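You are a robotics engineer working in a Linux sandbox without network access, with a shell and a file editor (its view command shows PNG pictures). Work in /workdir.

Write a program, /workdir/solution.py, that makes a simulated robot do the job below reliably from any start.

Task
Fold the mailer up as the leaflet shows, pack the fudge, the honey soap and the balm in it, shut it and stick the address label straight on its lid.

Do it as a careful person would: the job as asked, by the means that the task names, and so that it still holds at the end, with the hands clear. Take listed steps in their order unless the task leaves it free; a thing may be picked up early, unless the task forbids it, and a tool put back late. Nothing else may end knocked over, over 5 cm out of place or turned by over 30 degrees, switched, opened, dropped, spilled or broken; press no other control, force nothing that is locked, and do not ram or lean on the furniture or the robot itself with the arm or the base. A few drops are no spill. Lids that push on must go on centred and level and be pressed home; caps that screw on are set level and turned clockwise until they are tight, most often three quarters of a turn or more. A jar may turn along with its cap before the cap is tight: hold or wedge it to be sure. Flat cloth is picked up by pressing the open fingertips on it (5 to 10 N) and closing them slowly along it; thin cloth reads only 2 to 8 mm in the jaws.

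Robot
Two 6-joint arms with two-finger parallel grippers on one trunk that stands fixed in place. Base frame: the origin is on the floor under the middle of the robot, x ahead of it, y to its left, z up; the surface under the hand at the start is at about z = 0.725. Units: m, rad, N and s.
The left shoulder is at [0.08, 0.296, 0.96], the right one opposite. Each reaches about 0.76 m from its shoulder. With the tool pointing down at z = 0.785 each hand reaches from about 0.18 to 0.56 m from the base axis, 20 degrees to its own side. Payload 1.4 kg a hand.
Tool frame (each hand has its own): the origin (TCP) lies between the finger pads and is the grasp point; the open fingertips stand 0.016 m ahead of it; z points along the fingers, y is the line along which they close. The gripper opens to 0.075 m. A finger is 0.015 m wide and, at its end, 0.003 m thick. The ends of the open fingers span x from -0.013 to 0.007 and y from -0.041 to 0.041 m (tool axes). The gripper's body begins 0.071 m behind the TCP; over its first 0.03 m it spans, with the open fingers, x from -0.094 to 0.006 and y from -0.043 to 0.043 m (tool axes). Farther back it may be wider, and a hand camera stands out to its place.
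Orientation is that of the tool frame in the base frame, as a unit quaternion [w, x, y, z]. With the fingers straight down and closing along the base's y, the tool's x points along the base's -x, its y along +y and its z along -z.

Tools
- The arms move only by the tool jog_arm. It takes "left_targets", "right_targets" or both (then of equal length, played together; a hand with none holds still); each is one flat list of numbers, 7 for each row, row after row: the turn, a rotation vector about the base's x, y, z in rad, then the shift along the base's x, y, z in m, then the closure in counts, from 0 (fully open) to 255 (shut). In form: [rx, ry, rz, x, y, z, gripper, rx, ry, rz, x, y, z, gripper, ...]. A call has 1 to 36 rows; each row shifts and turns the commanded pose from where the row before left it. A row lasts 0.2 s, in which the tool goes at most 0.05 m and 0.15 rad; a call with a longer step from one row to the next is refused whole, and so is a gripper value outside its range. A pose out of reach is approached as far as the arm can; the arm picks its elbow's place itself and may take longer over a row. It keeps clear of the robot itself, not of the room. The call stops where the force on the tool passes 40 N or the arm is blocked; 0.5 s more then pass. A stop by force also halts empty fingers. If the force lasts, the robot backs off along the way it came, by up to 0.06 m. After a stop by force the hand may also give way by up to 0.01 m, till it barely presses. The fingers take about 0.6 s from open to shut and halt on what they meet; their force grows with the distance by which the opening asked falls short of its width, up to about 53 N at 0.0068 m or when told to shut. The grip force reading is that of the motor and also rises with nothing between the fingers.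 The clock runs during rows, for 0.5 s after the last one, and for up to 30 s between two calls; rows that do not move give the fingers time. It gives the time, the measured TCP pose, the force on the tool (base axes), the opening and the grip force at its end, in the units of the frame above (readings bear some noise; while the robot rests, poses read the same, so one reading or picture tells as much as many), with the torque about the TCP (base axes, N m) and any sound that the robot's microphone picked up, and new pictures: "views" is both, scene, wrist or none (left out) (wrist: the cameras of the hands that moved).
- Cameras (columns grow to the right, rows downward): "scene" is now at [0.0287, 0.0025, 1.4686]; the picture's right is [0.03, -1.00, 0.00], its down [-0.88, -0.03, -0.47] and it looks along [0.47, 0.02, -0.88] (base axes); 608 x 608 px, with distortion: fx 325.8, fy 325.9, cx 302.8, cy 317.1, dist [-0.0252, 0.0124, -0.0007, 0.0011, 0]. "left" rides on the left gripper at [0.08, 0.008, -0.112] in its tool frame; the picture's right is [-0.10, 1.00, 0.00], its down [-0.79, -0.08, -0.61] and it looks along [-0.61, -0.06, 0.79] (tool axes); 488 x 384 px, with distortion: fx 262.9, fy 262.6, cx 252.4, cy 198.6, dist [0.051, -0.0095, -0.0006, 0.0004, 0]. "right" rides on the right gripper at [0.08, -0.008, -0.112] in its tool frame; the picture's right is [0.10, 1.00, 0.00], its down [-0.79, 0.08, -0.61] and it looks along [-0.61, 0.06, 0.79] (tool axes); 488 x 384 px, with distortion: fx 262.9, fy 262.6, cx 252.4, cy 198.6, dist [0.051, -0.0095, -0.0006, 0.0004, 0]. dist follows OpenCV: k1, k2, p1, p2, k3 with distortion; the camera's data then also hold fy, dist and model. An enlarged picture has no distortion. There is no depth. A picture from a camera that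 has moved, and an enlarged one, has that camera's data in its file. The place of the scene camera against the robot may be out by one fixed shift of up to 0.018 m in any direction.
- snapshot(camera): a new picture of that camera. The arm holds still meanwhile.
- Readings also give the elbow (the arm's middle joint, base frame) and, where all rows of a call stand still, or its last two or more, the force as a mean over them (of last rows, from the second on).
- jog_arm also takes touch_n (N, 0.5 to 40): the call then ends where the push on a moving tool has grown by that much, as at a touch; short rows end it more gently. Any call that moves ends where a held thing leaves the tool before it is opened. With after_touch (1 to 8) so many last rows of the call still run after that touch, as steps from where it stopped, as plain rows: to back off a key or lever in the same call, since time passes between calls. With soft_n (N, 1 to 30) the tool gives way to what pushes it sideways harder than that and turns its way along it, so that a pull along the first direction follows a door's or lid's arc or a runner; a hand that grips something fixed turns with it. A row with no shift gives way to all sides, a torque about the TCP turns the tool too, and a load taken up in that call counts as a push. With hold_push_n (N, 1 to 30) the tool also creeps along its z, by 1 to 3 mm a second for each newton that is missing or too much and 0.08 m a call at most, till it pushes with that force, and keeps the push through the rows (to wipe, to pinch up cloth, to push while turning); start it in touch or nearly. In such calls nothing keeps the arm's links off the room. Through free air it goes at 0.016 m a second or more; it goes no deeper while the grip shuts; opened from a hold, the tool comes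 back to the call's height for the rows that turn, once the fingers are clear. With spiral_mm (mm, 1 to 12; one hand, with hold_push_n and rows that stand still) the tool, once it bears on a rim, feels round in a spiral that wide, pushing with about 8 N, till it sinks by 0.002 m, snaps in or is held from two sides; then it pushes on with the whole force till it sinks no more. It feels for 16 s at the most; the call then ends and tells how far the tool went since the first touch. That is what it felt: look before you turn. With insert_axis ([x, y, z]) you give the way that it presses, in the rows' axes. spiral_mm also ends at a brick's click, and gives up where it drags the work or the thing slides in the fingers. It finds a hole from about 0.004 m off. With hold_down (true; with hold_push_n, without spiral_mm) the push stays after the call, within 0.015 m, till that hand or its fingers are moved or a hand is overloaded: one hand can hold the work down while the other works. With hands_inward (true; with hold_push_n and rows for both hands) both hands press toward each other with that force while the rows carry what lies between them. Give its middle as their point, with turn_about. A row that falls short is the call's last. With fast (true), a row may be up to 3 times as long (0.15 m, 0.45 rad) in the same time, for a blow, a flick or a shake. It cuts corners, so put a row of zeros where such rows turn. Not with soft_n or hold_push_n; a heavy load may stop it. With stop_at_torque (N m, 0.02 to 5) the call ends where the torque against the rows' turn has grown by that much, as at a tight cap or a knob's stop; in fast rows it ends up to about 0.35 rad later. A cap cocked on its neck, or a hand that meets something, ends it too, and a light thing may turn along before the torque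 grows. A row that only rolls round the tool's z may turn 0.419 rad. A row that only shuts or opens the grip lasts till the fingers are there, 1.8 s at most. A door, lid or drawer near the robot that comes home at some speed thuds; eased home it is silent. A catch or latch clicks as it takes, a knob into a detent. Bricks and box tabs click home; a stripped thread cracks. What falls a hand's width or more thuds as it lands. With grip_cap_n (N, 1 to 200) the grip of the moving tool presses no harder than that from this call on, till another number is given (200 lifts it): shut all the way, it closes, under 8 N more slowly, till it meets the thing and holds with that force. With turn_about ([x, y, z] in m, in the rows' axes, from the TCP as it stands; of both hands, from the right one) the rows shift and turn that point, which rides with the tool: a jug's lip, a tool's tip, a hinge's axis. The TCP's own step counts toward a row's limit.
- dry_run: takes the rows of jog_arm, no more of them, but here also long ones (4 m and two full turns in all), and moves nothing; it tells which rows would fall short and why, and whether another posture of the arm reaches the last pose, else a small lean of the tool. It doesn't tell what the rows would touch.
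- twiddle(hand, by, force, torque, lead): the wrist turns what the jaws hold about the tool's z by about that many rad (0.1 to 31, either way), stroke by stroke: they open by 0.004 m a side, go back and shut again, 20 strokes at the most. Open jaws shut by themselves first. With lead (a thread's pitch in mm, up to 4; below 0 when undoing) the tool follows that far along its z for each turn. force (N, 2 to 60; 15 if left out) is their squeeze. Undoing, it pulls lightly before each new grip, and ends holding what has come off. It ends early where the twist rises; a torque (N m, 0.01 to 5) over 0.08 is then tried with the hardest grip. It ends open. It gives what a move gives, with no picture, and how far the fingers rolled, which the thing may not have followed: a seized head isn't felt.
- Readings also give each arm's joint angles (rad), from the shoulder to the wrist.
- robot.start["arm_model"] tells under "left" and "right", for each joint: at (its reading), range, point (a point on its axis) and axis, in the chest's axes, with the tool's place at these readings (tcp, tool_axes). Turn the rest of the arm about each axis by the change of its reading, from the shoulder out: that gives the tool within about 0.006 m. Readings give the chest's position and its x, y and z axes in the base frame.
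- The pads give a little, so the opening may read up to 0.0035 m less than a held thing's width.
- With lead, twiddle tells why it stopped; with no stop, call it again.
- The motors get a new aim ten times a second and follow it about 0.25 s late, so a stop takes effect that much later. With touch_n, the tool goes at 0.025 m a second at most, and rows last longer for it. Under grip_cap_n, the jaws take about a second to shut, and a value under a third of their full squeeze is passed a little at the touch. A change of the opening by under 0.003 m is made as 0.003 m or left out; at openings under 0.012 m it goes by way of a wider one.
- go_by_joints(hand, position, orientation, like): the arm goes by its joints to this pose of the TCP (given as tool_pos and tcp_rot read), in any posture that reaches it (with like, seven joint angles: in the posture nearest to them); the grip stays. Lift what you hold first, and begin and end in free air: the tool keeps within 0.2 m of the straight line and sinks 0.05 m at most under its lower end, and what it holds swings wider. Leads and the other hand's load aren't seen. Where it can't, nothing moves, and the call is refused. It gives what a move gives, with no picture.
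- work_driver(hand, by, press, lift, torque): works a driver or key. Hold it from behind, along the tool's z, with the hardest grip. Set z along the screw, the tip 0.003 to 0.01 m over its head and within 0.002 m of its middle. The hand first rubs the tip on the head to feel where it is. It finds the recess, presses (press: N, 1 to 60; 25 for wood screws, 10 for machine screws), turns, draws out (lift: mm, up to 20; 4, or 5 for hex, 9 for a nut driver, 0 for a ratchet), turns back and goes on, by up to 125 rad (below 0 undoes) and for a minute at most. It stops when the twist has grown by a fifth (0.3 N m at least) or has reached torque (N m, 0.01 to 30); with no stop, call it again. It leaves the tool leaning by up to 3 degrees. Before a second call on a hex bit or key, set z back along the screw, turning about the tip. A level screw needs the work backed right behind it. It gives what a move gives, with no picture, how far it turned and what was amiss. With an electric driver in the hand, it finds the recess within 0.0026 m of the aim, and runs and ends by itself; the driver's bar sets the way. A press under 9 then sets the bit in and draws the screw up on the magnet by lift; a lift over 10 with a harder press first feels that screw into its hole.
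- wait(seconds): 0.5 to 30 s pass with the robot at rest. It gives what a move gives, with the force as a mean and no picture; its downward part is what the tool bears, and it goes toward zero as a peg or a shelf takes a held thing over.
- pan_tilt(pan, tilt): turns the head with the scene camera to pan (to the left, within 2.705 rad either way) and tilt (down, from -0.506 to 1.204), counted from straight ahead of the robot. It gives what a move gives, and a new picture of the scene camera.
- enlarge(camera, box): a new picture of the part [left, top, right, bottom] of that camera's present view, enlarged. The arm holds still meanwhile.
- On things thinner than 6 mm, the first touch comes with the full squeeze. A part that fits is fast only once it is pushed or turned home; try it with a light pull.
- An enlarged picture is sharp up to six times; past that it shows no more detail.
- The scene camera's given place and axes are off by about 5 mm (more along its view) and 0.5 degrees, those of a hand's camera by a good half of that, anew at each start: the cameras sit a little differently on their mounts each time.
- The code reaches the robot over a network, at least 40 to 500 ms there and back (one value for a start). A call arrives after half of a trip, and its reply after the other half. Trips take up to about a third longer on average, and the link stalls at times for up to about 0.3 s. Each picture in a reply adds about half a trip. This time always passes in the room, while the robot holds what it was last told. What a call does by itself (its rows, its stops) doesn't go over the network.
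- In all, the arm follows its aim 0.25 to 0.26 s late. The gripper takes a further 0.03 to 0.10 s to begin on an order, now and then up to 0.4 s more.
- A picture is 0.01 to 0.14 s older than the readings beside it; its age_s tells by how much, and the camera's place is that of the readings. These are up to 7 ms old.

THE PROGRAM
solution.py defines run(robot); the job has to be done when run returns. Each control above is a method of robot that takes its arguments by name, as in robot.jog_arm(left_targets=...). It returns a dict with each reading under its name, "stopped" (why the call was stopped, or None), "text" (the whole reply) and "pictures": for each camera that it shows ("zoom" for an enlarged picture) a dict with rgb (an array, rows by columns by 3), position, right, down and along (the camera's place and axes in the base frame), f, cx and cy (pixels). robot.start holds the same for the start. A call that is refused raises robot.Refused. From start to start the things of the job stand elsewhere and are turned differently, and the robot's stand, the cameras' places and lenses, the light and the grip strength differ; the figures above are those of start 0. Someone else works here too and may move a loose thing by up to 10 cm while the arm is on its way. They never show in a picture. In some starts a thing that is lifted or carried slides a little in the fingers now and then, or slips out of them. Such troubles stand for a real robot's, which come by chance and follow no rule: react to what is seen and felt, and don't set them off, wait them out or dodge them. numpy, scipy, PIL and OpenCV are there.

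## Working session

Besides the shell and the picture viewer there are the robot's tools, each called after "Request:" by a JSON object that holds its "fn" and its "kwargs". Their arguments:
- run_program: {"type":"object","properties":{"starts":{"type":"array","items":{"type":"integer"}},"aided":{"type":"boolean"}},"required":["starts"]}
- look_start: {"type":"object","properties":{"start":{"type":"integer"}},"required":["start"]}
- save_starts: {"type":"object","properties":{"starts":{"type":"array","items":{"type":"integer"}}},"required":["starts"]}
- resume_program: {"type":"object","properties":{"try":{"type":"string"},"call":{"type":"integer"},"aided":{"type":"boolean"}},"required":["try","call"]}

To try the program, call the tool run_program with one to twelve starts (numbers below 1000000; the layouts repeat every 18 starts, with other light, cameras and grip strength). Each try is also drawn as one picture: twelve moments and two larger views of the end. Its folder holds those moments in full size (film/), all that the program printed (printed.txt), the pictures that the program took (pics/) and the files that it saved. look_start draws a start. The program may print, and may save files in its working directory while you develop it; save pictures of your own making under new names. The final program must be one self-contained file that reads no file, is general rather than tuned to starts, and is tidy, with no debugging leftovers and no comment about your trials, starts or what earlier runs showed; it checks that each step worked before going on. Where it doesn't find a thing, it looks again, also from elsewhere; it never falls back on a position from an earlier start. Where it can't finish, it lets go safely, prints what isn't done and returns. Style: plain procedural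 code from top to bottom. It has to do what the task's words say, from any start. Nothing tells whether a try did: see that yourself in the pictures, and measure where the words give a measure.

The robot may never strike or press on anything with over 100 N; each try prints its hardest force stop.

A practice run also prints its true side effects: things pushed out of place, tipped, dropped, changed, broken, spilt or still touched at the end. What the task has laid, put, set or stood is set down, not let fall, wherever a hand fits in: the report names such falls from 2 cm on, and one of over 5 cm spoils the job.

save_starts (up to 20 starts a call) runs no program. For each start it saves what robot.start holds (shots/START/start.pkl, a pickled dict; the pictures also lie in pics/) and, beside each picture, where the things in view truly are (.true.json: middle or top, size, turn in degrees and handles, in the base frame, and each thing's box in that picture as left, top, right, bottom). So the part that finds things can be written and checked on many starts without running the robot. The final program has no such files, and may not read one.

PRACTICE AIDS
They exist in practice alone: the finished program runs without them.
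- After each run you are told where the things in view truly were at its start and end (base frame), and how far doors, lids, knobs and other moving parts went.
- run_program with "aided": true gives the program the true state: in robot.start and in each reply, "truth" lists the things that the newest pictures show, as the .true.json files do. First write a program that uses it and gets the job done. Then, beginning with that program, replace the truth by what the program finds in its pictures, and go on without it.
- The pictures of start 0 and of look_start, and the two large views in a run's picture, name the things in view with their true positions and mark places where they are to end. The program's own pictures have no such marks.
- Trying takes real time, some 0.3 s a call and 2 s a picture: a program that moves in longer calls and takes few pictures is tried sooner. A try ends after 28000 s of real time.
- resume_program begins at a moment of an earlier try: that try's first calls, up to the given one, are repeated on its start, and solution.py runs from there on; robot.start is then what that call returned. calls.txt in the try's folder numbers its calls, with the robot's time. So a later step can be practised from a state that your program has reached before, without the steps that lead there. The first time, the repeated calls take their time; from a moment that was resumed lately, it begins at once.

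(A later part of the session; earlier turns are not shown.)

```bash
cd /workdir; for r in 046 049 050 057 060 061; do echo "== $r"; grep -v "^truly" runs/${r}_start0/printed.txt | cut -c1-190 | head -36; done
```

```text
== 046
   above L [126.1  25.9 147.8] aim[126.   20.  147.3] F[-4.6  1.2 -0.2] T 188  box[378, 26, 727],-88,0 B=78 Lbe=-10 Lw=18 L=-26 T=-1
   8 L [128.1  20.6 109.5] aim[125.9  14.2 109.3] F[-2.5  1.8  0.4] T 190  box[378, 26, 729],-88,2 B=71 Lbe=-10 Lw=18 L=-26 Rbe=-13 T=-1
   16 L [125.7  19.2  88.6] aim[123.8  13.5  88.6] F[1.6 0.1 1. ] T 192  box[379, 26, 734],-88,7 B=69 Lbe=-10 Lw=18 L=-27 Rbe=-12 T=-1
   22 L [127.5  19.   75.9] aim[124.2  14.3  76.1] F[-0.3  0.7  1.6] T 194  box[381, 26, 741],-88,14 B=69 Lbe=-9 Lw=18 L=-28 Rbe=-10 T=-1
   27 L [125.8  20.9  67.1] aim[122.7  15.3  67.2] F[-1.3  0.3  1.9] T 196  box[381, 26, 746],-87,19 B=68 Lbe=-7 Lw=18 L=-28 Rbe=-9 T=-1
   [SHORT] 197 right row 3 (row 3: the arm would meet the robot's body; short by 0.015 m and 0.035 rad)
     bear 4.0 [-5.5 -2.2 12.3] [-0.7 -2.6 -0.1]
     bear -1.6000000000000014 [-1.7 -1.9  1.5] [2.7 1.5 2.2]
     bear 3.5999999999999988 [-1.1  1.4  7.7] [ 1.5 -0.4 -0.2]
   under R [-102.5  -25.5   -0. ] aim[-110.7  -28.8   -5.2] F[-1.1  1.4  7.7] T 203  box[382, 26, 746],-88,19 B=68 Lbe=-8 Lw=18 L=-28 T=-1
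   released R [-102.4  -25.     0.1] aim[-110.7  -28.8   -5.2] F[-0.7  0.4  6.7] T 206  box[382, 26, 745],-88,18 B=68 Lbe=-8 Lw=18 L=-28 T=-1
MARK under call 207 t 306.8
   holder above R [-102.4  -25.     0.1] aim[-110.7  -28.8   -5.2] F[-0.7  0.7  6.2] L [12.3 -8.8 23.8] aim[ 10. -15.  23.] F[-2.7  3.   1.2] T 209  box[382, 26, 745],-88,18 B=68 Lbe=-8 L=-2
   [stop] 212 stopped in row 4 (left hand): the force on the tool passed its limit at 44 N (the readings are from after the stop); the commanded pose is now the mea
     bear 20.0 [-1.   4.2 17.6] [ 6.1 -0.6  4.6]
   [stop] 213 stopped in row 7 (left hand): the force on the tool passed its limit at 46 N (the readings are from after the stop); the commanded pose is now the mea
     bear 28.0 [-3.2  4.5 17.8] [ 7.5 -2.2  5.1]
   [stop] 214 stopped in row 7 (left hand): the force on the tool passed its limit at 45 N (the readings are from after the stop); the commanded pose is now the mea
     bear 36.0 [-0.9  2.5 19.1] [ 8.1 -2.2  5.2]
   holder down R [-101.9  -24.7    1.2] aim[-110.7  -28.8   -5.2] F[-0.9  1.4  0.5] L [ 18.  -17.4   3.4] aim[ 18.  -17.4   3.4] F[-0.8  2.5 19.1] T 215  box[389, 18, 726],-89,0 B=69 F=19 Lb
0.48084291187739464
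  SEEN  [410.7  17.4] 1.1 {'left wing': 19, 'back': 70, 'lid': -29, 'front': 20}
MARK held call 217 t 317.1
   30 R [-113.7  -20.9   10.7] aim[-118.4  -29.     8. ] F[-0.5  4.4 -5.1] T 219  box[390, 18, 726],-88,0 B=69 F=22 Lbe=-10 L=-27 Rbe=-10
   42 R [-109.1  -25.8   21. ] aim[-106.7  -32.9   22.2] F[-3.1  0.6 -5.8] T 221  box[391, 17, 726],-87,0 B=69 F=28 Lbe=-10 L=-26 Rbe=-10
   55 R [-98.2 -29.5  31.2] aim[-89.3 -32.2  36. ] F[-5.5 -0.1 -2.4] T 223  box[395, 15, 726],-86,0 B=70 F=40 Lbe=-10 Lo=1 L=-26 Rbe=-10
   72 R [-71.4 -28.4  47.7] aim[-66.7 -28.4  49.9] F[-2.   0.8 -2. ] T 225  box[398, 15, 726],-86,0 B=71 F=67 Lbe=-10 L=-26 Rbe=-10
   88 R [-60.3 -27.5  51. ] aim[-57.9 -25.2  50.8] F[-4.  -3.5  0.2] T 227  box[398, 15, 726],-86,0 B=71 F=78 Lbe=-10 L=-26 Rbe=-10
   102 R [-50.3 -24.4  49.2] aim[-48.8 -22.9  48.4] F[-2.7 -0.3  1.4] T 229  box[398, 15, 726],-86,0 B=71 F=89 Lbe=-10 L=-26 Rbe=-10
   115 R [-38.8 -21.   46.3] aim[-39.1 -23.5  45.2] F[-5.8 -2.1  1.6] T 231  box[398, 15, 726],-86,0 B=71 F=103 Lbe=-10 L=-26 Rbe=-10
   127 R [-29.  -23.7  43.9] aim[-32.  -27.5  40.6] F[-5.1 -2.7  2.6] T 233  box[398, 15, 726],-86,0 B=71 F=115 Lbe=-10 L=-26 Rbe=-10
   137 R [-22.4 -23.2  40.3] aim[-28.1 -28.7  33.5] F[-2.9 -0.   3.9] T 235  box[398, 15, 726],-86,0 B=71 F=124 Lbe=-10 L=-26 Rbe=-10
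   145 R [-16.9 -23.   35.9] aim[-26.2 -30.5  25.4] F[-4.  -1.8  5. ] T 237  box[398, 15, 726],-86,0 B=71 F=134 Lbe=-10 L=-26 Rbe=-10
   150 R [-15.3 -23.6  32.7] aim[-27.3 -32.6  18.5] F[-4.3 -0.   7.5] T 239  box[398, 15, 726],-86,0 B=71 F=137 Lbe=-10 Lfe=-4 L=-26 Rbe=-10 Rfe=-4
   152 R [-14.1 -23.1  31.3] aim[-29.6 -34.4  13.6] F[-6.1 -1.   7. ] T 241  box[398, 15, 726],-86,0 B=71 F=138 Lbe=-10 Lfe=-7 L=-26 Rbe=-10 Rfe=-7
   held R [-14.1 -23.1  31.3] aim[-29.6 -34.4  13.6] F[-4.5  0.3  7.6] L [ 13.4 -13.3   3.2] aim[ 6.9 -9.6  3.4] F[ 1.2  1.4 14.8] T 243  box[398, 15, 726],-86,0 B=71 F=139 Lbe=-10 Lfe=-8 L=
== 049
     bear 16.0 [1.8 2.4 8. ] [-3.4 -3.4  0. ]
     bear 24.0 [ 0.1  0.4 11.8] [-4.9 -3.9 -1.7]
     bear 30.4 [ 1.9  2.  17.8] [-5.6 -4.6 -2.2]
   hold R [-10.  -25.    1.2] aim[-33.9 -38.  -15.7] F[ 2.   1.9 17.8] T 260  box[398, 15, 726],-86,0 B=71 F=82 Lfe=-1 L=-26 Rbe=-10 Rfe=-1
0.6601073345259392
  SEEN  [419.2  13.8] 3.6 {'left wing': 20, 'back': 72, 'lid': -27, 'front': 83}
   over L [-84.1 165.6  89.2] aim[-76.  157.1  98.9] F[-2.1  0.1 -0.2] T 263  box[398, 15, 726],-86,0 B=71 F=82 Lfe=-1 Rbe=-10 Rfe=-1
   at L [-84.9 132.4  19.8] aim[-76.  127.1  29. ] F[-1.9  0.9  0.2] T 265  box[398, 15, 726],-86,0 B=71 F=82 Lfe=-1 Rbe=-10 Rfe=-1
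   10 L [-63.2 134.7  29.1] aim[-52.5 127.2  39.9] F[-1.1  0.2  0.7] T 267  box[398, 15, 726],-86,0 B=71 F=84 Lfe=6 Rbe=-10 Rfe=-1
   40 L [-43.4 126.8  29.6] aim[-28.8 118.1  44.6] F[-3.1  1.   2.7] T 269  box[398, 15, 726],-86,0 B=71 F=93 Lbe=-10 Lfe=28 Rbe=-10 Rfe=-1
   70 L [-20.9 106.2  39.3] aim[-10.   98.9  51.4] F[-2.1  1.7  2. ] T 271  box[398, 15, 726],-86,0 B=71 F=89 Lbe=-10 Lfe=75 Rbe=-10 Rfe=-1
   95 L [-17.   90.2  37.5] aim[-8.8 83.  47.8] F[-2.8  2.5  1.8] T 273  box[398, 15, 726],-86,0 B=71 F=87 Lbe=-10 Lfe=96 Rbe=-10 Rfe=-1
   120 L [-18.7  75.6  34.9] aim[-13.9  68.5  45. ] F[-3.1  0.6  2.8] T 275  box[398, 15, 726],-86,0 B=71 F=84 Lbe=-10 Lfe=119 Rbe=-10 Rfe=-1
   135 L [-25.6  65.8  34.5] aim[-21.3  60.   44.6] F[-2.1  1.5  1.5] T 277  box[398, 15, 726],-86,0 B=71 F=80 Lbe=-10 Lfe=134 Rbe=-10 Rfe=-1
   150 L [-33.2  59.4  34.3] aim[-28.2  53.6  44.3] F[0.7 1.4 0. ] T 279  box[398, 15, 726],-86,0 B=71 F=75 Lbe=-10 Lfe=144 Rbe=-10 Rfe=-1
   held L [-32.4  59.1  34.7] aim[-28.2  53.6  44.3] F[ 0.9  1.3 -0.3] T 281  box[398, 15, 726],-86,0 B=71 F=75 Lbe=-10 Lfe=144 Rbe=-10 Rfe=-1
   free L [-31.8 114.   93.7] aim[-24.1 108.4 104.9] F[-0.9 -1.4 -2.9] R [-16.4 -29.2   0.9] aim[-39.8 -42.2 -15.7] F[ 1.2  0.7 18.3] T 284  box[398, 15, 726],-86,0 B=71 F=74 Lbe=-10 Lfe=84 
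MARK lfe call 284 t 385.6
0.6036697247706422
  SEEN  [419.   13.6] 3.6 {'left wing': 19, 'back': 72, 'lid': -27, 'front': 84, 'left front ear': 88}
   over L [ 97.3 150.6  75. ] aim[104.9 144.9  86.6] F[-4.3  0.3  2.2] T 287  box[398, 15, 726],-86,0 B=71 F=74 Lbe=-10 Lfe=84 Lw=18 Rbe=-10 Rfe=-1
   at L [ 96.1 119.    7.7] aim[104.9 114.9  16.6] F[-1.2  0.2  1.3] T 289  box[398, 15, 726],-86,0 B=71 F=74 Lbe=-10 Lw=18 Rbe=-10 Rfe=-1
   10 L [ 72.5 133.3  26.6] aim[ 81.3 128.3  37.3] F[ 3.5  0.3 -2.4] T 291  box[398, 15, 726],-86,0 B=75 F=74 Lbe=7 Lfe=84 Lw=18 Rfe=-1
   40 L [ 47.8 126.6  36.3] aim[ 53.3 119.   46.8] F[ 4.   0.4 -3.2] T 293  box[398, 15, 726],-86,0 B=79 F=74 Lbe=33 Lfe=84 Lw=17 Rfe=-1
   70 L [ 30.6 108.4  40. ] aim[ 36.4 100.3  51.4] F[ 3.4  1.2 -3.4] T 295  box[398, 15, 726],-86,0 B=80 F=74 Lbe=67 Lfe=84 Lw=17 Rfe=-1
   95 L [23.2 88.9 42.8] aim[32.7 82.2 54. ] F[-0.3  1.4 -2.9] T 297  box[398, 15, 726],-86,0 B=78 F=74 Lbe=100 Lfe=84 Lw=17 Rfe=-1
   120 L [30.1 70.5 43.8] aim[40.2 65.6 53.1] F[-2.2  0.8 -0.9] T 299  box[398, 15, 726],-86,0 B=69 F=74 Lbe=124 Lfe=84 Lw=17 Rbe=-10 Rfe=-1
   135 L [35.  63.4 39.5] aim[46.1 59.2 48.9] F[-3.9  2.3  2.1] T 301  box[398, 15, 726],-86,0 B=67 F=74 Lbe=135 Lfe=84 Lw=17 Rbe=-10 Rfe=-1
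   150 L [44.7 55.9 37.8] aim[53.8 53.1 46.8] F[-2.5  2.   0.1] T 303  box[398, 15, 726],-86,0 B=64 F=74 Lbe=150 Lfe=84 Lw=17 L=-26 Rfe=-1
   held L [44.8 56.2 37.5] aim[53.8 53.1 46.8] F[-2.3  0.6  1.3] T 305  box[398, 15, 726],-86,0 B=64 F=74 Lbe=150 Lfe=84 Lw=17 L=-26 Rfe=-1
   free L [ 23.2 113.3  98.9] aim[ 31.5 108.1 110.8] F[ 0.8 -1.3 -2.4] R [-16.5 -28.8   1. ] aim[-39.6 -42.1 -15.7] F[ 1.3  0.9 18. ] T 308  box[398, 15, 726],-86,0 B=64 F=74 Lbe=87 Lfe=84 L
0.8113553113553114
  SEEN  [419.   13.6] 3.6 {'left wing': 19, 'back': 65, 'lid': -27, 'front': 85, 'left front ear': 88, 'left back ear': 91}
T 313  box[398, 15, 726],-86,0 Lfe=84 Rfe=-1
MARK lears call 314 t 414.4
== 050
   around R [-58.5 -38.6  26.8] aim[-70.6 -42.   18.7] F[-1.2 -0.1  1.5] T 318  box[398, 15, 726],-86,0 B=65 F=74 Lbe=87 Lfe=84 Rbe=-10 Rfe=-1
   gripped R [-59.5 -38.4  25.7] aim[-70.6 -42.   18.7] F[-0.4 -1.   1.2] T 320  box[403, 15, 727],-87,0 B=65 F=76 Lbe=87 Lfe=84 Rbe=-10 Rfe=-1
2.1 53.4
   upright R [-56.8 -37.9  26.9] aim[-69.5 -42.8  20.1] F[-2.6 -1.3  0.7] T 322  box[400, 15, 727],-87,0 B=65 F=89 Lbe=87 Lfe=84 Rbe=-10 Rfe=-1
   pressed R [-58.1 -39.4  26. ] aim[-77.7 -54.5  13.9] F[1.3 0.4 5.5] T 324  box[399, 14, 726],-87,0 B=66 F=90 Lbe=87 Lfe=84 Rbe=-10 Rfe=-1
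MARK handle call 325 t 428.0
   behind L [78.4 80.7 27.1] aim[87.7 74.  39.2] F[ 4.   0.2 -2.6] T 328  box[399, 14, 726],-87,0 B=66 F=90 Lbe=87 Lfe=84 Lw=17 L=-26 Rfe=-1
   78 L [74.7 73.3 48.9] aim[81.4 67.2 60.4] F[ 4.1  1.  -1.9] R [-58.3 -39.5  26. ] aim[-77.7 -54.5  13.9] F[-0.2 -0.4  5.7] T 330  box[399, 14, 727],-87,0 B=80 F=90 Lbe=87 Lfe=84 Lw=17 L=-
   90 L [63.7 73.7 50.6] aim[69.5 68.  61.2] F[ 5.3  1.  -2.6] R [-58.2 -39.5  26. ] aim[-77.7 -54.5  13.9] F[0.7 0.4 6.8] T 332  box[399, 14, 727],-87,0 B=92 F=90 Lbe=87 Lfe=84 Lw=17 L=-26 
   93 L [61.1 72.5 51.3] aim[66.3 68.3 60.7] F[ 4.9  0.4 -1.3] R [-58.6 -39.5  25.9] aim[-77.7 -54.5  13.9] F[-0.  -0.5  7.5] T 334  box[398, 15, 727],-87,1 B=92 F=91 Lbe=87 Lfe=84 Lw=17 L=-
   nudged L [ 71.2 173.2  37.8] aim[ 77.7 170.   45.6] F[-4.8 -1.7  2.5] T 336  box[398, 15, 726],-87,0 B=82 F=90 Lbe=87 Lw=17 Rfe=-1
MARK nudged call 336 t 439.8
   tilted R [-56.3 -42.4  33.8] aim[-69.4 -45.5  26.4] F[2.2 2.9 4.3] T 338  box[400, 13, 738],-87,5 B=82 F=90 Lbe=87 Lw=17 Rfe=-1 Ro=3 Rt=3
   under L [-12.9 205.2   5.8] aim[ -7.3 202.5   8.8] F[0.9 2.7 5.5] T 343  box[400, 13, 738],-87,5 B=82 F=90 Lfe=84 Rbe=-10 Rfe=-1 Ro=3 Rt=3
   lowered L [-12.9 205.3   5.6] aim[ -7.3 202.5   8.8] F[1.6 2.8 5.3] R [-63.3 -45.3  25.5] aim[-79.1 -56.4  12.9] F[ 1.  -4.6  9.8] T 346  box[395, 7, 727],-87,0 B=82 F=91 Lfe=84 Li=4 Lo=6
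MARK under call 346 t 450.3
   15 L [-17.8 204.4  20.3] aim[-11.4 198.3  32.7] F[ 0.6  0.7 -2.8] R [-63.3 -45.3  25.5] aim[-79.1 -56.4  12.9] F[ 1.7 -3.4 10.6] T 348  box[395, 7, 727],-87,0 B=82 F=91 Lfe=84 Li=5 Lo=10 
   30 L [-18.9 191.7  56.3] aim[-11.1 184.   69.8] F[-1.6 -0.8 -1.6] R [-63.1 -45.6  25.4] aim[-79.1 -56.4  12.9] F[ 0.7 -3.7 10. ] T 350  box[395, 7, 726],-87,0 B=82 F=91 Lbe=87 Lfe=84 Li=7
   45 L [-17.9 171.6  82.5] aim[-10.1 164.5  95.8] F[ 0.7  2.9 -3. ] R [-63.1 -45.6  25.4] aim[-79.1 -56.4  12.9] F[ 0.9 -3.9 10.3] T 352  box[395, 7, 726],-87,0 B=81 F=91 Lbe=87 Lfe=86 Li=8
   60 L [-16.4 148.  104.4] aim[ -9.4 141.5 116.4] F[-0.6  0.  -0.2] R [-63.  -45.8  25.4] aim[-79.1 -56.4  12.9] F[ 1.4 -3.7 10.5] T 354  box[395, 7, 726],-87,0 B=81 F=91 Lbe=87 Lfe=87 Li=7
   72 L [-16.6 126.  112.8] aim[ -8.3 120.7 122.1] F[ 2.2  1.9 -2.5] R [-63.  -45.8  25.4] aim[-79.1 -56.4  12.9] F[ 0.8 -2.6 10. ] T 356  box[395, 7, 726],-87,0 B=81 F=91 Lbe=87 Lfe=88 Li=7
MARK raised call 357 t 457.4
== 057
  365 (91, 42, 20) left tip [ 1.8 70.2 64.7] aim [-0.9 69.  71.6] F [ 2.4  2.2 -2.3] w 69.9
       ([90.4, 53.7, 14.1], 90.8, 80.7, array([396.,   4., 726.]))
  367 (91, 55, 38) left tip [12.  66.4 48.6] aim [15.  65.9 56.7] F [-1.   0.7  0.1] w 61.7
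       ([90.4, 61.4, 40.5], 90.7, 81.2, array([397.,   3., 726.]))
  369 (91, 68, 50) left tip [28.6 67.8 37.5] aim [31.2 68.7 45.2] F [-1.9  1.9  1.9] w 52.4
       ([90.1, 75.3, 48.2], 89.6, 81.9, array([401.,   3., 727.]))
  371 (91, 78, 66) left tip [35.3 74.4 31.2] aim [35.9 76.9 35.3] F [-2.2  1.7  3.1] w 37.4
       ([88.5, 80.0, 65.7], 89.4, 82.3, array([402.,   3., 727.]))
  373 (91, 77, 86) left tip [37.5 81.4 24.6] aim [35.6 85.7 27.3] F [-2.5  0.7  3.7] w 23.9
       ([89.1, 79.4, 85.5], 89.4, 82.6, array([402.,   4., 727.]))
   [stop] 375 stopped in row 2 (left hand): the held thing left the tool; the commanded pose is now the measured one
   [SHORT] 375 left  row 1 (row 1: the arm would meet the other arm; short by 0.007 m and 0.052 rad)
  375 (90, 72, 102) left tip [38.4 83.2 25.3] aim [38.4 83.2 25.3] F [0.5 1.4 1.1] w 13.7
       ([90.4, 68.8, 107.0], 89.5, 82.5, array([403.,   2., 727.]))
   [stop] 377 stopped in row 2 (left hand): the held thing left the tool; the commanded pose is now the measured one
  377 (90, 70, 110) left tip [38.3 85.8 24.4] aim [38.3 85.8 24.4] F [-0.1 -1.3  1.5] w 13.5
       ([90.3, 68.5, 111.0], 89.6, 82.4, array([403.,   3., 727.]))
MARK roll call 379 t 474.8
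  380 squeezed left tip [39.  84.9 25. ] aim [38.3 85.8 24.4] F [-0.3  1.1  3.6] w 9.7
       ([90.4, 67.7, 112.2], 89.6, 82.4, array([403.,   2., 726.])) 9.8
  382 down left tip [40.7 84.8 24.3] aim [38.3 85.8 20.4] F [-3.9  3.1  9.9] w 9.7
       ([90.4, 67.7, 112.2], 89.5, 82.4, array([404.,   1., 727.]))
  384 down left tip [43.3 84.8 22.9] aim [38.3 85.8 16.4] F [-7.   5.9 15.2] w 9.9
       ([90.4, 67.7, 112.2], 89.3, 82.4, array([406.,   1., 727.]))
  386 down left tip [45.1 83.9 21.4] aim [38.3 85.8 12.4] F [-8.7  7.4 19. ] w 10.1
       ([90.4, 69.0, 111.0], 89.1, 82.4, array([407.,   0., 727.]))
  388 down left tip [45.5 84.5 20.4] aim [38.3 85.8  8.4] F [-9.6  6.1 29.1] w 10.3
       ([90.4, 70.4, 109.7], 89.0, 82.5, array([407.,   0., 727.]))
  390 down left tip [45.5 84.8 18.3] aim [38.2 85.8  5.4] F [-13.8   7.4  33. ] w 10.6
       ([90.4, 71.9, 108.2], 88.9, 82.6, array([408.,   0., 727.]))
MARK pressed call 392 t 483.9
  393 opened left tip [44.  81.  21.8] aim [38.2 85.8 17.4] F [ 2.3 -2.8  0.7] w 39.5
       ([89.8, 69.5, 108.9], 88.9, 82.6, array([406.,   2., 727.]))
== 060
  380 squeezed left tip [38.5 84.3 25. ] aim [38.3 85.8 24.4] F [-0.2  1.4 -0.1] w 9.7
       ([90.4, 68.0, 112.0], 89.6, 82.4, array([403.,   2., 727.])) 17.6
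0.6880733944954128
  SEEN  [427.  -4.] 2.0 {'left wing': 17, 'back': 84, 'lid': -27, 'front': 85, 'left front ear': 88, 'left back ear': 91, 'left outer': 94, 'left top': 69, 'left inner': 110}
  385  left tip [28.6 91.5 26.4] aim [26.4 95.2 24.4] F [-1.   0.8 -0.5] w 9.1
       ([90.3, 66.7, 113.2], 89.5, 82.4, array([406.,  -1., 727.]))
pitch 52
  387 0 left tip [28.9 90.3 27.5] aim [28.6 90.  26.4] F [-0.3 -1.2  2.3] w 9.1
       ([90.1, 66.6, 113.3], 89.3, 82.4, array([406.,  -2., 728.])) [-33.8  90.2  69. ]
  389 8 left tip [25.5 90.7 24.1] aim [18.6 96.5 16.4] F [0.5 0.3 7.3] w 9.1
       ([90.1, 66.7, 113.3], 89.2, 82.4, array([404.,  -2., 726.])) [-36.8  90.7  66.2]
  391 16 left tip [24.6 90.7 22.8] aim [  8.2 103.4   7.1] F [ 2.6 -1.1  7.9] w 9.1
       ([90.1, 67.1, 112.9], 89.2, 82.4, array([404.,  -2., 727.])) [-37.6  90.9  65.2]
  393 22 left tip [24.2 90.9 21.5] aim [  0.1 108.8   0.6] F [-1.2  1.2 13.8] w 9.1
       ([90.2, 69.4, 110.6], 89.2, 82.4, array([404.,  -2., 726.])) [-37.7  90.9  64.2]
  395 28 left tip [22.1 92.  20. ] aim [ -8.1 114.3  -5.6] F [ 1.8 -1.9 12.3] w 9.1
       ([90.1, 69.8, 110.3], 89.1, 82.5, array([404.,  -2., 727.])) [-39.6  92.2  63. ]
  397 33 left tip [21.4 93.5 19. ] aim [-15.1 119.  -10.5] F [ 4.1 -2.9 12.1] w 9.1
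       ([90.0, 70.3, 109.8], 89.0, 82.5, array([404.,  -2., 726.])) [-40.1  93.4  62.4]
MARK pressed call 399 t 493.5
  400 relaxed left tip [27.  89.4 25.7] aim [28.6 90.  26.4] F [0.5 0.5 0. ] w 9.1
       ([90.0, 70.6, 109.5], 88.7, 82.6, array([404.,  -2., 727.]))
  402 opened left tip [29.2 89.4 26.8] aim [28.6 90.  26.4] F [ 0.3 -0.7 -0.8] w 30.2
       ([88.5, 61.9, 95.2], 84.0, 82.5, array([405.,   5., 726.]))
== 061
[-0.   1.   0.6  9.4 -2.8 -0.9] [0.05, 0.27, 0.1] [ 42.1  33.2 135.1 -32.3 122.8  34. ]
  400 8 left tip [21.3 93.3 19. ] aim [-15.1 119.  -10.5] F [ 2.7 -3.6 12.3] w 9.1
       ([90.0, 70.8, 109.3], 88.9, 82.6, array([404.,  -2., 726.])) 9.5
  402 6 left tip [21.3 93.3 19. ] aim [-15.1 119.  -10.5] F [ 3.6 -1.9 12.7] w 9.1
       ([89.9, 71.2, 108.9], 88.9, 82.6, array([404.,  -2., 726.])) 9.2
  404 4 left tip [20.6 93.5 18.5] aim [-15.1 119.  -10.5] F [ 4.2 -3.  11.9] w 9.1
       ([89.9, 72.1, 108.1], 88.9, 82.7, array([404.,  -2., 727.])) 5.6
  406 2 left tip [20.6 93.5 18.5] aim [-15.1 119.  -10.5] F [ 4.2 -4.  11.5] w 9.1
       ([89.9, 72.7, 107.4], 88.9, 82.7, array([403.,  -2., 727.])) 5.9
   [note] 408 heard: click, click
  408 down left tip [21.1 94.8 16.4] aim [-15.1 119.  -14.5] F [-3.   0.7 24.4] w 9.3
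       ([89.9, 80.0, 100.3], 88.9, 83.2, array([403.,  -2., 726.])) [-0.   1.4  0.7  8.6 -3.1 -0.8] [-0.03, 0.94, 0.14]
  410 down left tip [20.3 96.1 12.2] aim [-15.1 119.  -18.5] F [-4.7  0.2 29.9] w 9.3
       ([89.9, 86.3, 94.1], 88.9, 87.8, array([403.,  -2., 727.])) [ 0.   1.6  0.7  8.  -3.2 -0.8] [0.09, 1.22, 0.26]
   [stop] 412 stopped in row 2 (left hand): the force on the tool passed its limit at 45 N (the readings are from after the stop); the commanded pose is now the mea
  412 down left tip [29.9 90.  22.2] aim [29.9 90.  22.2] F [-2.9  0.6 15.7] w 9.5
       ([89.7, 91.2, 89.3], 88.9, 87.9, array([406.,  -4., 727.])) [0. 0. 0. 0. 0. 0.] [0.05, 1.19, -0.08]
  414 opened left tip [30.1 87.5 22.5] aim [29.9 90.  22.2] F [-2.8  0.1 11.3] w 16.3
       ([89.5, 90.1, 89.2], 88.9, 87.9, array([405.,  -3., 727.]))
  416 opened left tip [30.9 87.3 23.1] aim [29.9 90.  22.2] F [-2.5  0.6 11.7] w 30.2
       ([89.5, 90.1, 89.2], 88.9, 87.9, array([405.,  -2., 735.]))
  418 relaxed left tip [30.5 85.9 22.8] aim [30.9 87.3 23.1] F [-1.8 -1.4  9.3] w 30.2
       ([89.5, 90.1, 89.2], 88.9, 87.9, array([405.,  -2., 734.]))
  420 up left tip [21.6 92.7 29.6] aim [30.5 85.9 42.8] F [ 0.3 -1.1 -2.2] w 30.4
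       ([89.5, 90.1, 89.2], 88.9, 87.9, array([401.,   6., 726.]))
```

```bash
cd /workdir; sed -n '/^def run/,$p' dev/x11.py; grep -v "^truly" runs/051_start0/printed.txt | cut -c1-230 | head -12; sed -n '/^def run/,$p' dev/x11e.py; tail -12 runs/061_start0/printed.txt | cut -c1-600
```

```text
def run(robot):
    restore(robot)
    s, o = "left", "right"
    S["angles"].update({"back": 81, "left outer": 67, "left top": 7, "left inner": 7})
    print(look_at_mailer()); show(); overlay("ov")
    def grip(outer, top, inner, r, low, press=0.0):
        a = {"left outer": outer, "left top": top, "left inner": inner}
        up = apply(panel_pose("left inner", a), (0, 163.1 + r, -0.5))[1:]
        lo = apply(panel_pose("left outer", a), (0, 93.4 + low, -0.5))[1:]
        return span(s, up, lo)
    for k, args in enumerate(((72, 8, 8, 44, 38), (88, 20, 16, 44, 38), (92, 32, 28, 44, 35), (92, 47, 43, 44, 33), (92, 62, 58, 44, 30), (92, 72, 68, 44, 28), (92, 80, 78, 44, 25), (91, 86, 86, 44, 24), (90, 90, 90, 44, 22))):
        T, w = grip(*args)
        if k == 0: T = T @ turn(X, 0)
        q, short = solve(S[s], T, joints(s)); print("   w", round(w), "short", round(short))
        go(s, (q + S[s]["aim"] - joints(s), w), speed=60, settle=1); st(args[:3], s, o)
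        if k in (1, 3, 5, 7): photo("p%d" % k)
        if k in (1, 6): mark("roll%d" % k)
    go(s, 0.0, grip_cap_n=20, settle=4); st("squeezed", s); print(opening(s))
    go(s, 30.0, settle=2); st("opened", s)
    go(s, shift(0, 0, 90) @ aim(s), grip_cap_n=200); park(s); truth(); photo("p9"); mark("left")
0.7614879649890591
  SEEN  [416.    4.5] 2.7 {'left wing': 16, 'back': 83, 'lid': -29, 'front': 92, 'left front ear': 88, 'left back ear': 91, 'left outer': 67, 'left top': 8, 'left inner': 8}
   w 75 short 224
   [stop] 360 stopped in row 8 (left hand): the force on the tool passed its limit at 46 N (the readings are from after the stop); the commanded pose is now the mea
   (72, 8, 8) L [-24.4 126.8  70.2] aim[-24.4 126.8  70.2] F[0.4 1.1 1.5] R [-58.4 -36.6  26.3] aim[-74.8 -48.6  12.9] F[-0.6 -0.8  2.1] T 361  box[395, 7, 727],-87,0 B=81 F=91 Lbe=87 Lfe=88 Li=3 Lw=17 Lo=73 Lt=3 Rfe=-1 Ro=1
   w 74 short 0
   (88, 20, 16) L [-6.2 85.1 68. ] aim[-10.   83.6  73.9] F[ 0.7  3.3 -3.4] R [-58.5 -36.6  26.3] aim[-74.8 -48.6  12.9] F[-1.5 -2.4  3.7] T 363  box[395, 7, 726],-88,0 B=80 F=91 Lbe=90 Lfe=90 Li=13 Lw=17 Lo=90 Lt=24 Rfe=-1 Ro=1
MARK roll1 call 364 t 463.1
   w 72 short 0
   (92, 32, 28) L [-8.6 72.1 64.2] aim[-15.2  70.   71.9] F[ 0.5  3.1 -2.3] R [-58.4 -37.9  26.1] aim[-74.8 -48.6  12.9] F[ 0.4 -2.7  4.1] T 366  box[395, 5, 726],-88,0 B=80 F=91 Lbe=90 Lfe=90 Li=13 Lw=17 Lo=90 Lt=50 Rfe=-1 Ro=1
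   w 63 short 0
   (92, 47, 43) L [-11.4  67.3  53.4] aim[-18.2  65.8  60. ] F[ 1.4  3.5 -0.9] R [-58.9 -38.2  26. ] aim[-74.8 -48.6  12.9] F[ 0.6 -2.7  3. ] T 368  box[395, 5, 726],-88,0 B=81 F=91 Lbe=91 Lfe=90 Li=32 Lw=17 Lo=90 Lt=59 Rfe=-1 Ro=
def run(robot):
    restore(robot)
    s, o = "left", "right"
    go(s, 0.0, grip_cap_n=10, settle=4); rep(s, "squeezed"); print("      ", ang(), S["reply"]["left_gripper_force"])
    go(o, 25.0, settle=1); go(o, aim(o) @ shift(0, 0, -70), speed=120); park(o)
    S["angles"].update({"left outer": 90, "left top": 69, "left inner": 110, "front": 84, "back": 82})
    print(look_at_mailer()); show(); rep(s); print("      ", ang())
    p = apply(inv(S["box"]), tip(s)[:3, 3])
    sag = np.zeros(6)
    palm = (6, 0, -75)
    pitch = next(a for a in range(30, 70) if apply(hand(p, 0, a), palm)[2] < 68); print("pitch", pitch)
    T = S["box"] @ hand((p[0], 90, p[2]), 0, pitch)
    for f in (0, 8, 16, 22, 28, 33):
        go(s, loaded(s, T, -f * Z, sag, palm), speed=30, settle=1); rep(s, f); print("      ", ang(), apply(inv(S["box"]) @ tip(s), palm))
        if force(s)[2] > 31: break
    photo("p2"); mark("pressed")
    go(s, loaded(s, T, 0 * Z, sag, palm), speed=30, settle=1); rep(s, "relaxed"); print("      ", ang())
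    go(s, 30.0, settle=2); rep(s, "opened"); print("      ", ang())
       ([89.9, 86.3, 94.1], 88.9, 87.8, array([403.,  -2., 727.])) [ 0.   1.6  0.7  8.  -3.2 -0.8] [0.09, 1.22, 0.26]
   [stop] 412 stopped in row 2 (left hand): the force on the tool passed its limit at 45 N (the readings are from after the stop); the commanded pose is now the mea
  412 down left tip [29.9 90.  22.2] aim [29.9 90.  22.2] F [-2.9  0.6 15.7] w 9.5
       ([89.7, 91.2, 89.3], 88.9, 87.9, array([406.,  -4., 727.])) [0. 0. 0. 0. 0. 0.] [0.05, 1.19, -0.08]
  414 opened left tip [30.1 87.5 22.5] aim [29.9 90.  22.2] F [-2.8  0.1 11.3] w 16.3
       ([89.5, 90.1, 89.2], 88.9, 87.9, array([405.,  -3., 727.]))
  416 opened left tip [30.9 87.3 23.1] aim [29.9 90.  22.2] F [-2.5  0.6 11.7] w 30.2
       ([89.5, 90.1, 89.2], 88.9, 87.9, array([405.,  -2., 735.]))
  418 relaxed left tip [30.5 85.9 22.8] aim [30.9 87.3 23.1] F [-1.8 -1.4  9.3] w 30.2
       ([89.5, 90.1, 89.2], 88.9, 87.9, array([405.,  -2., 734.]))
  420 up left tip [21.6 92.7 29.6] aim [30.5 85.9 42.8] F [ 0.3 -1.1 -2.2] w 30.4
       ([89.5, 90.1, 89.2], 88.9, 87.9, array([401.,   6., 726.]))
```

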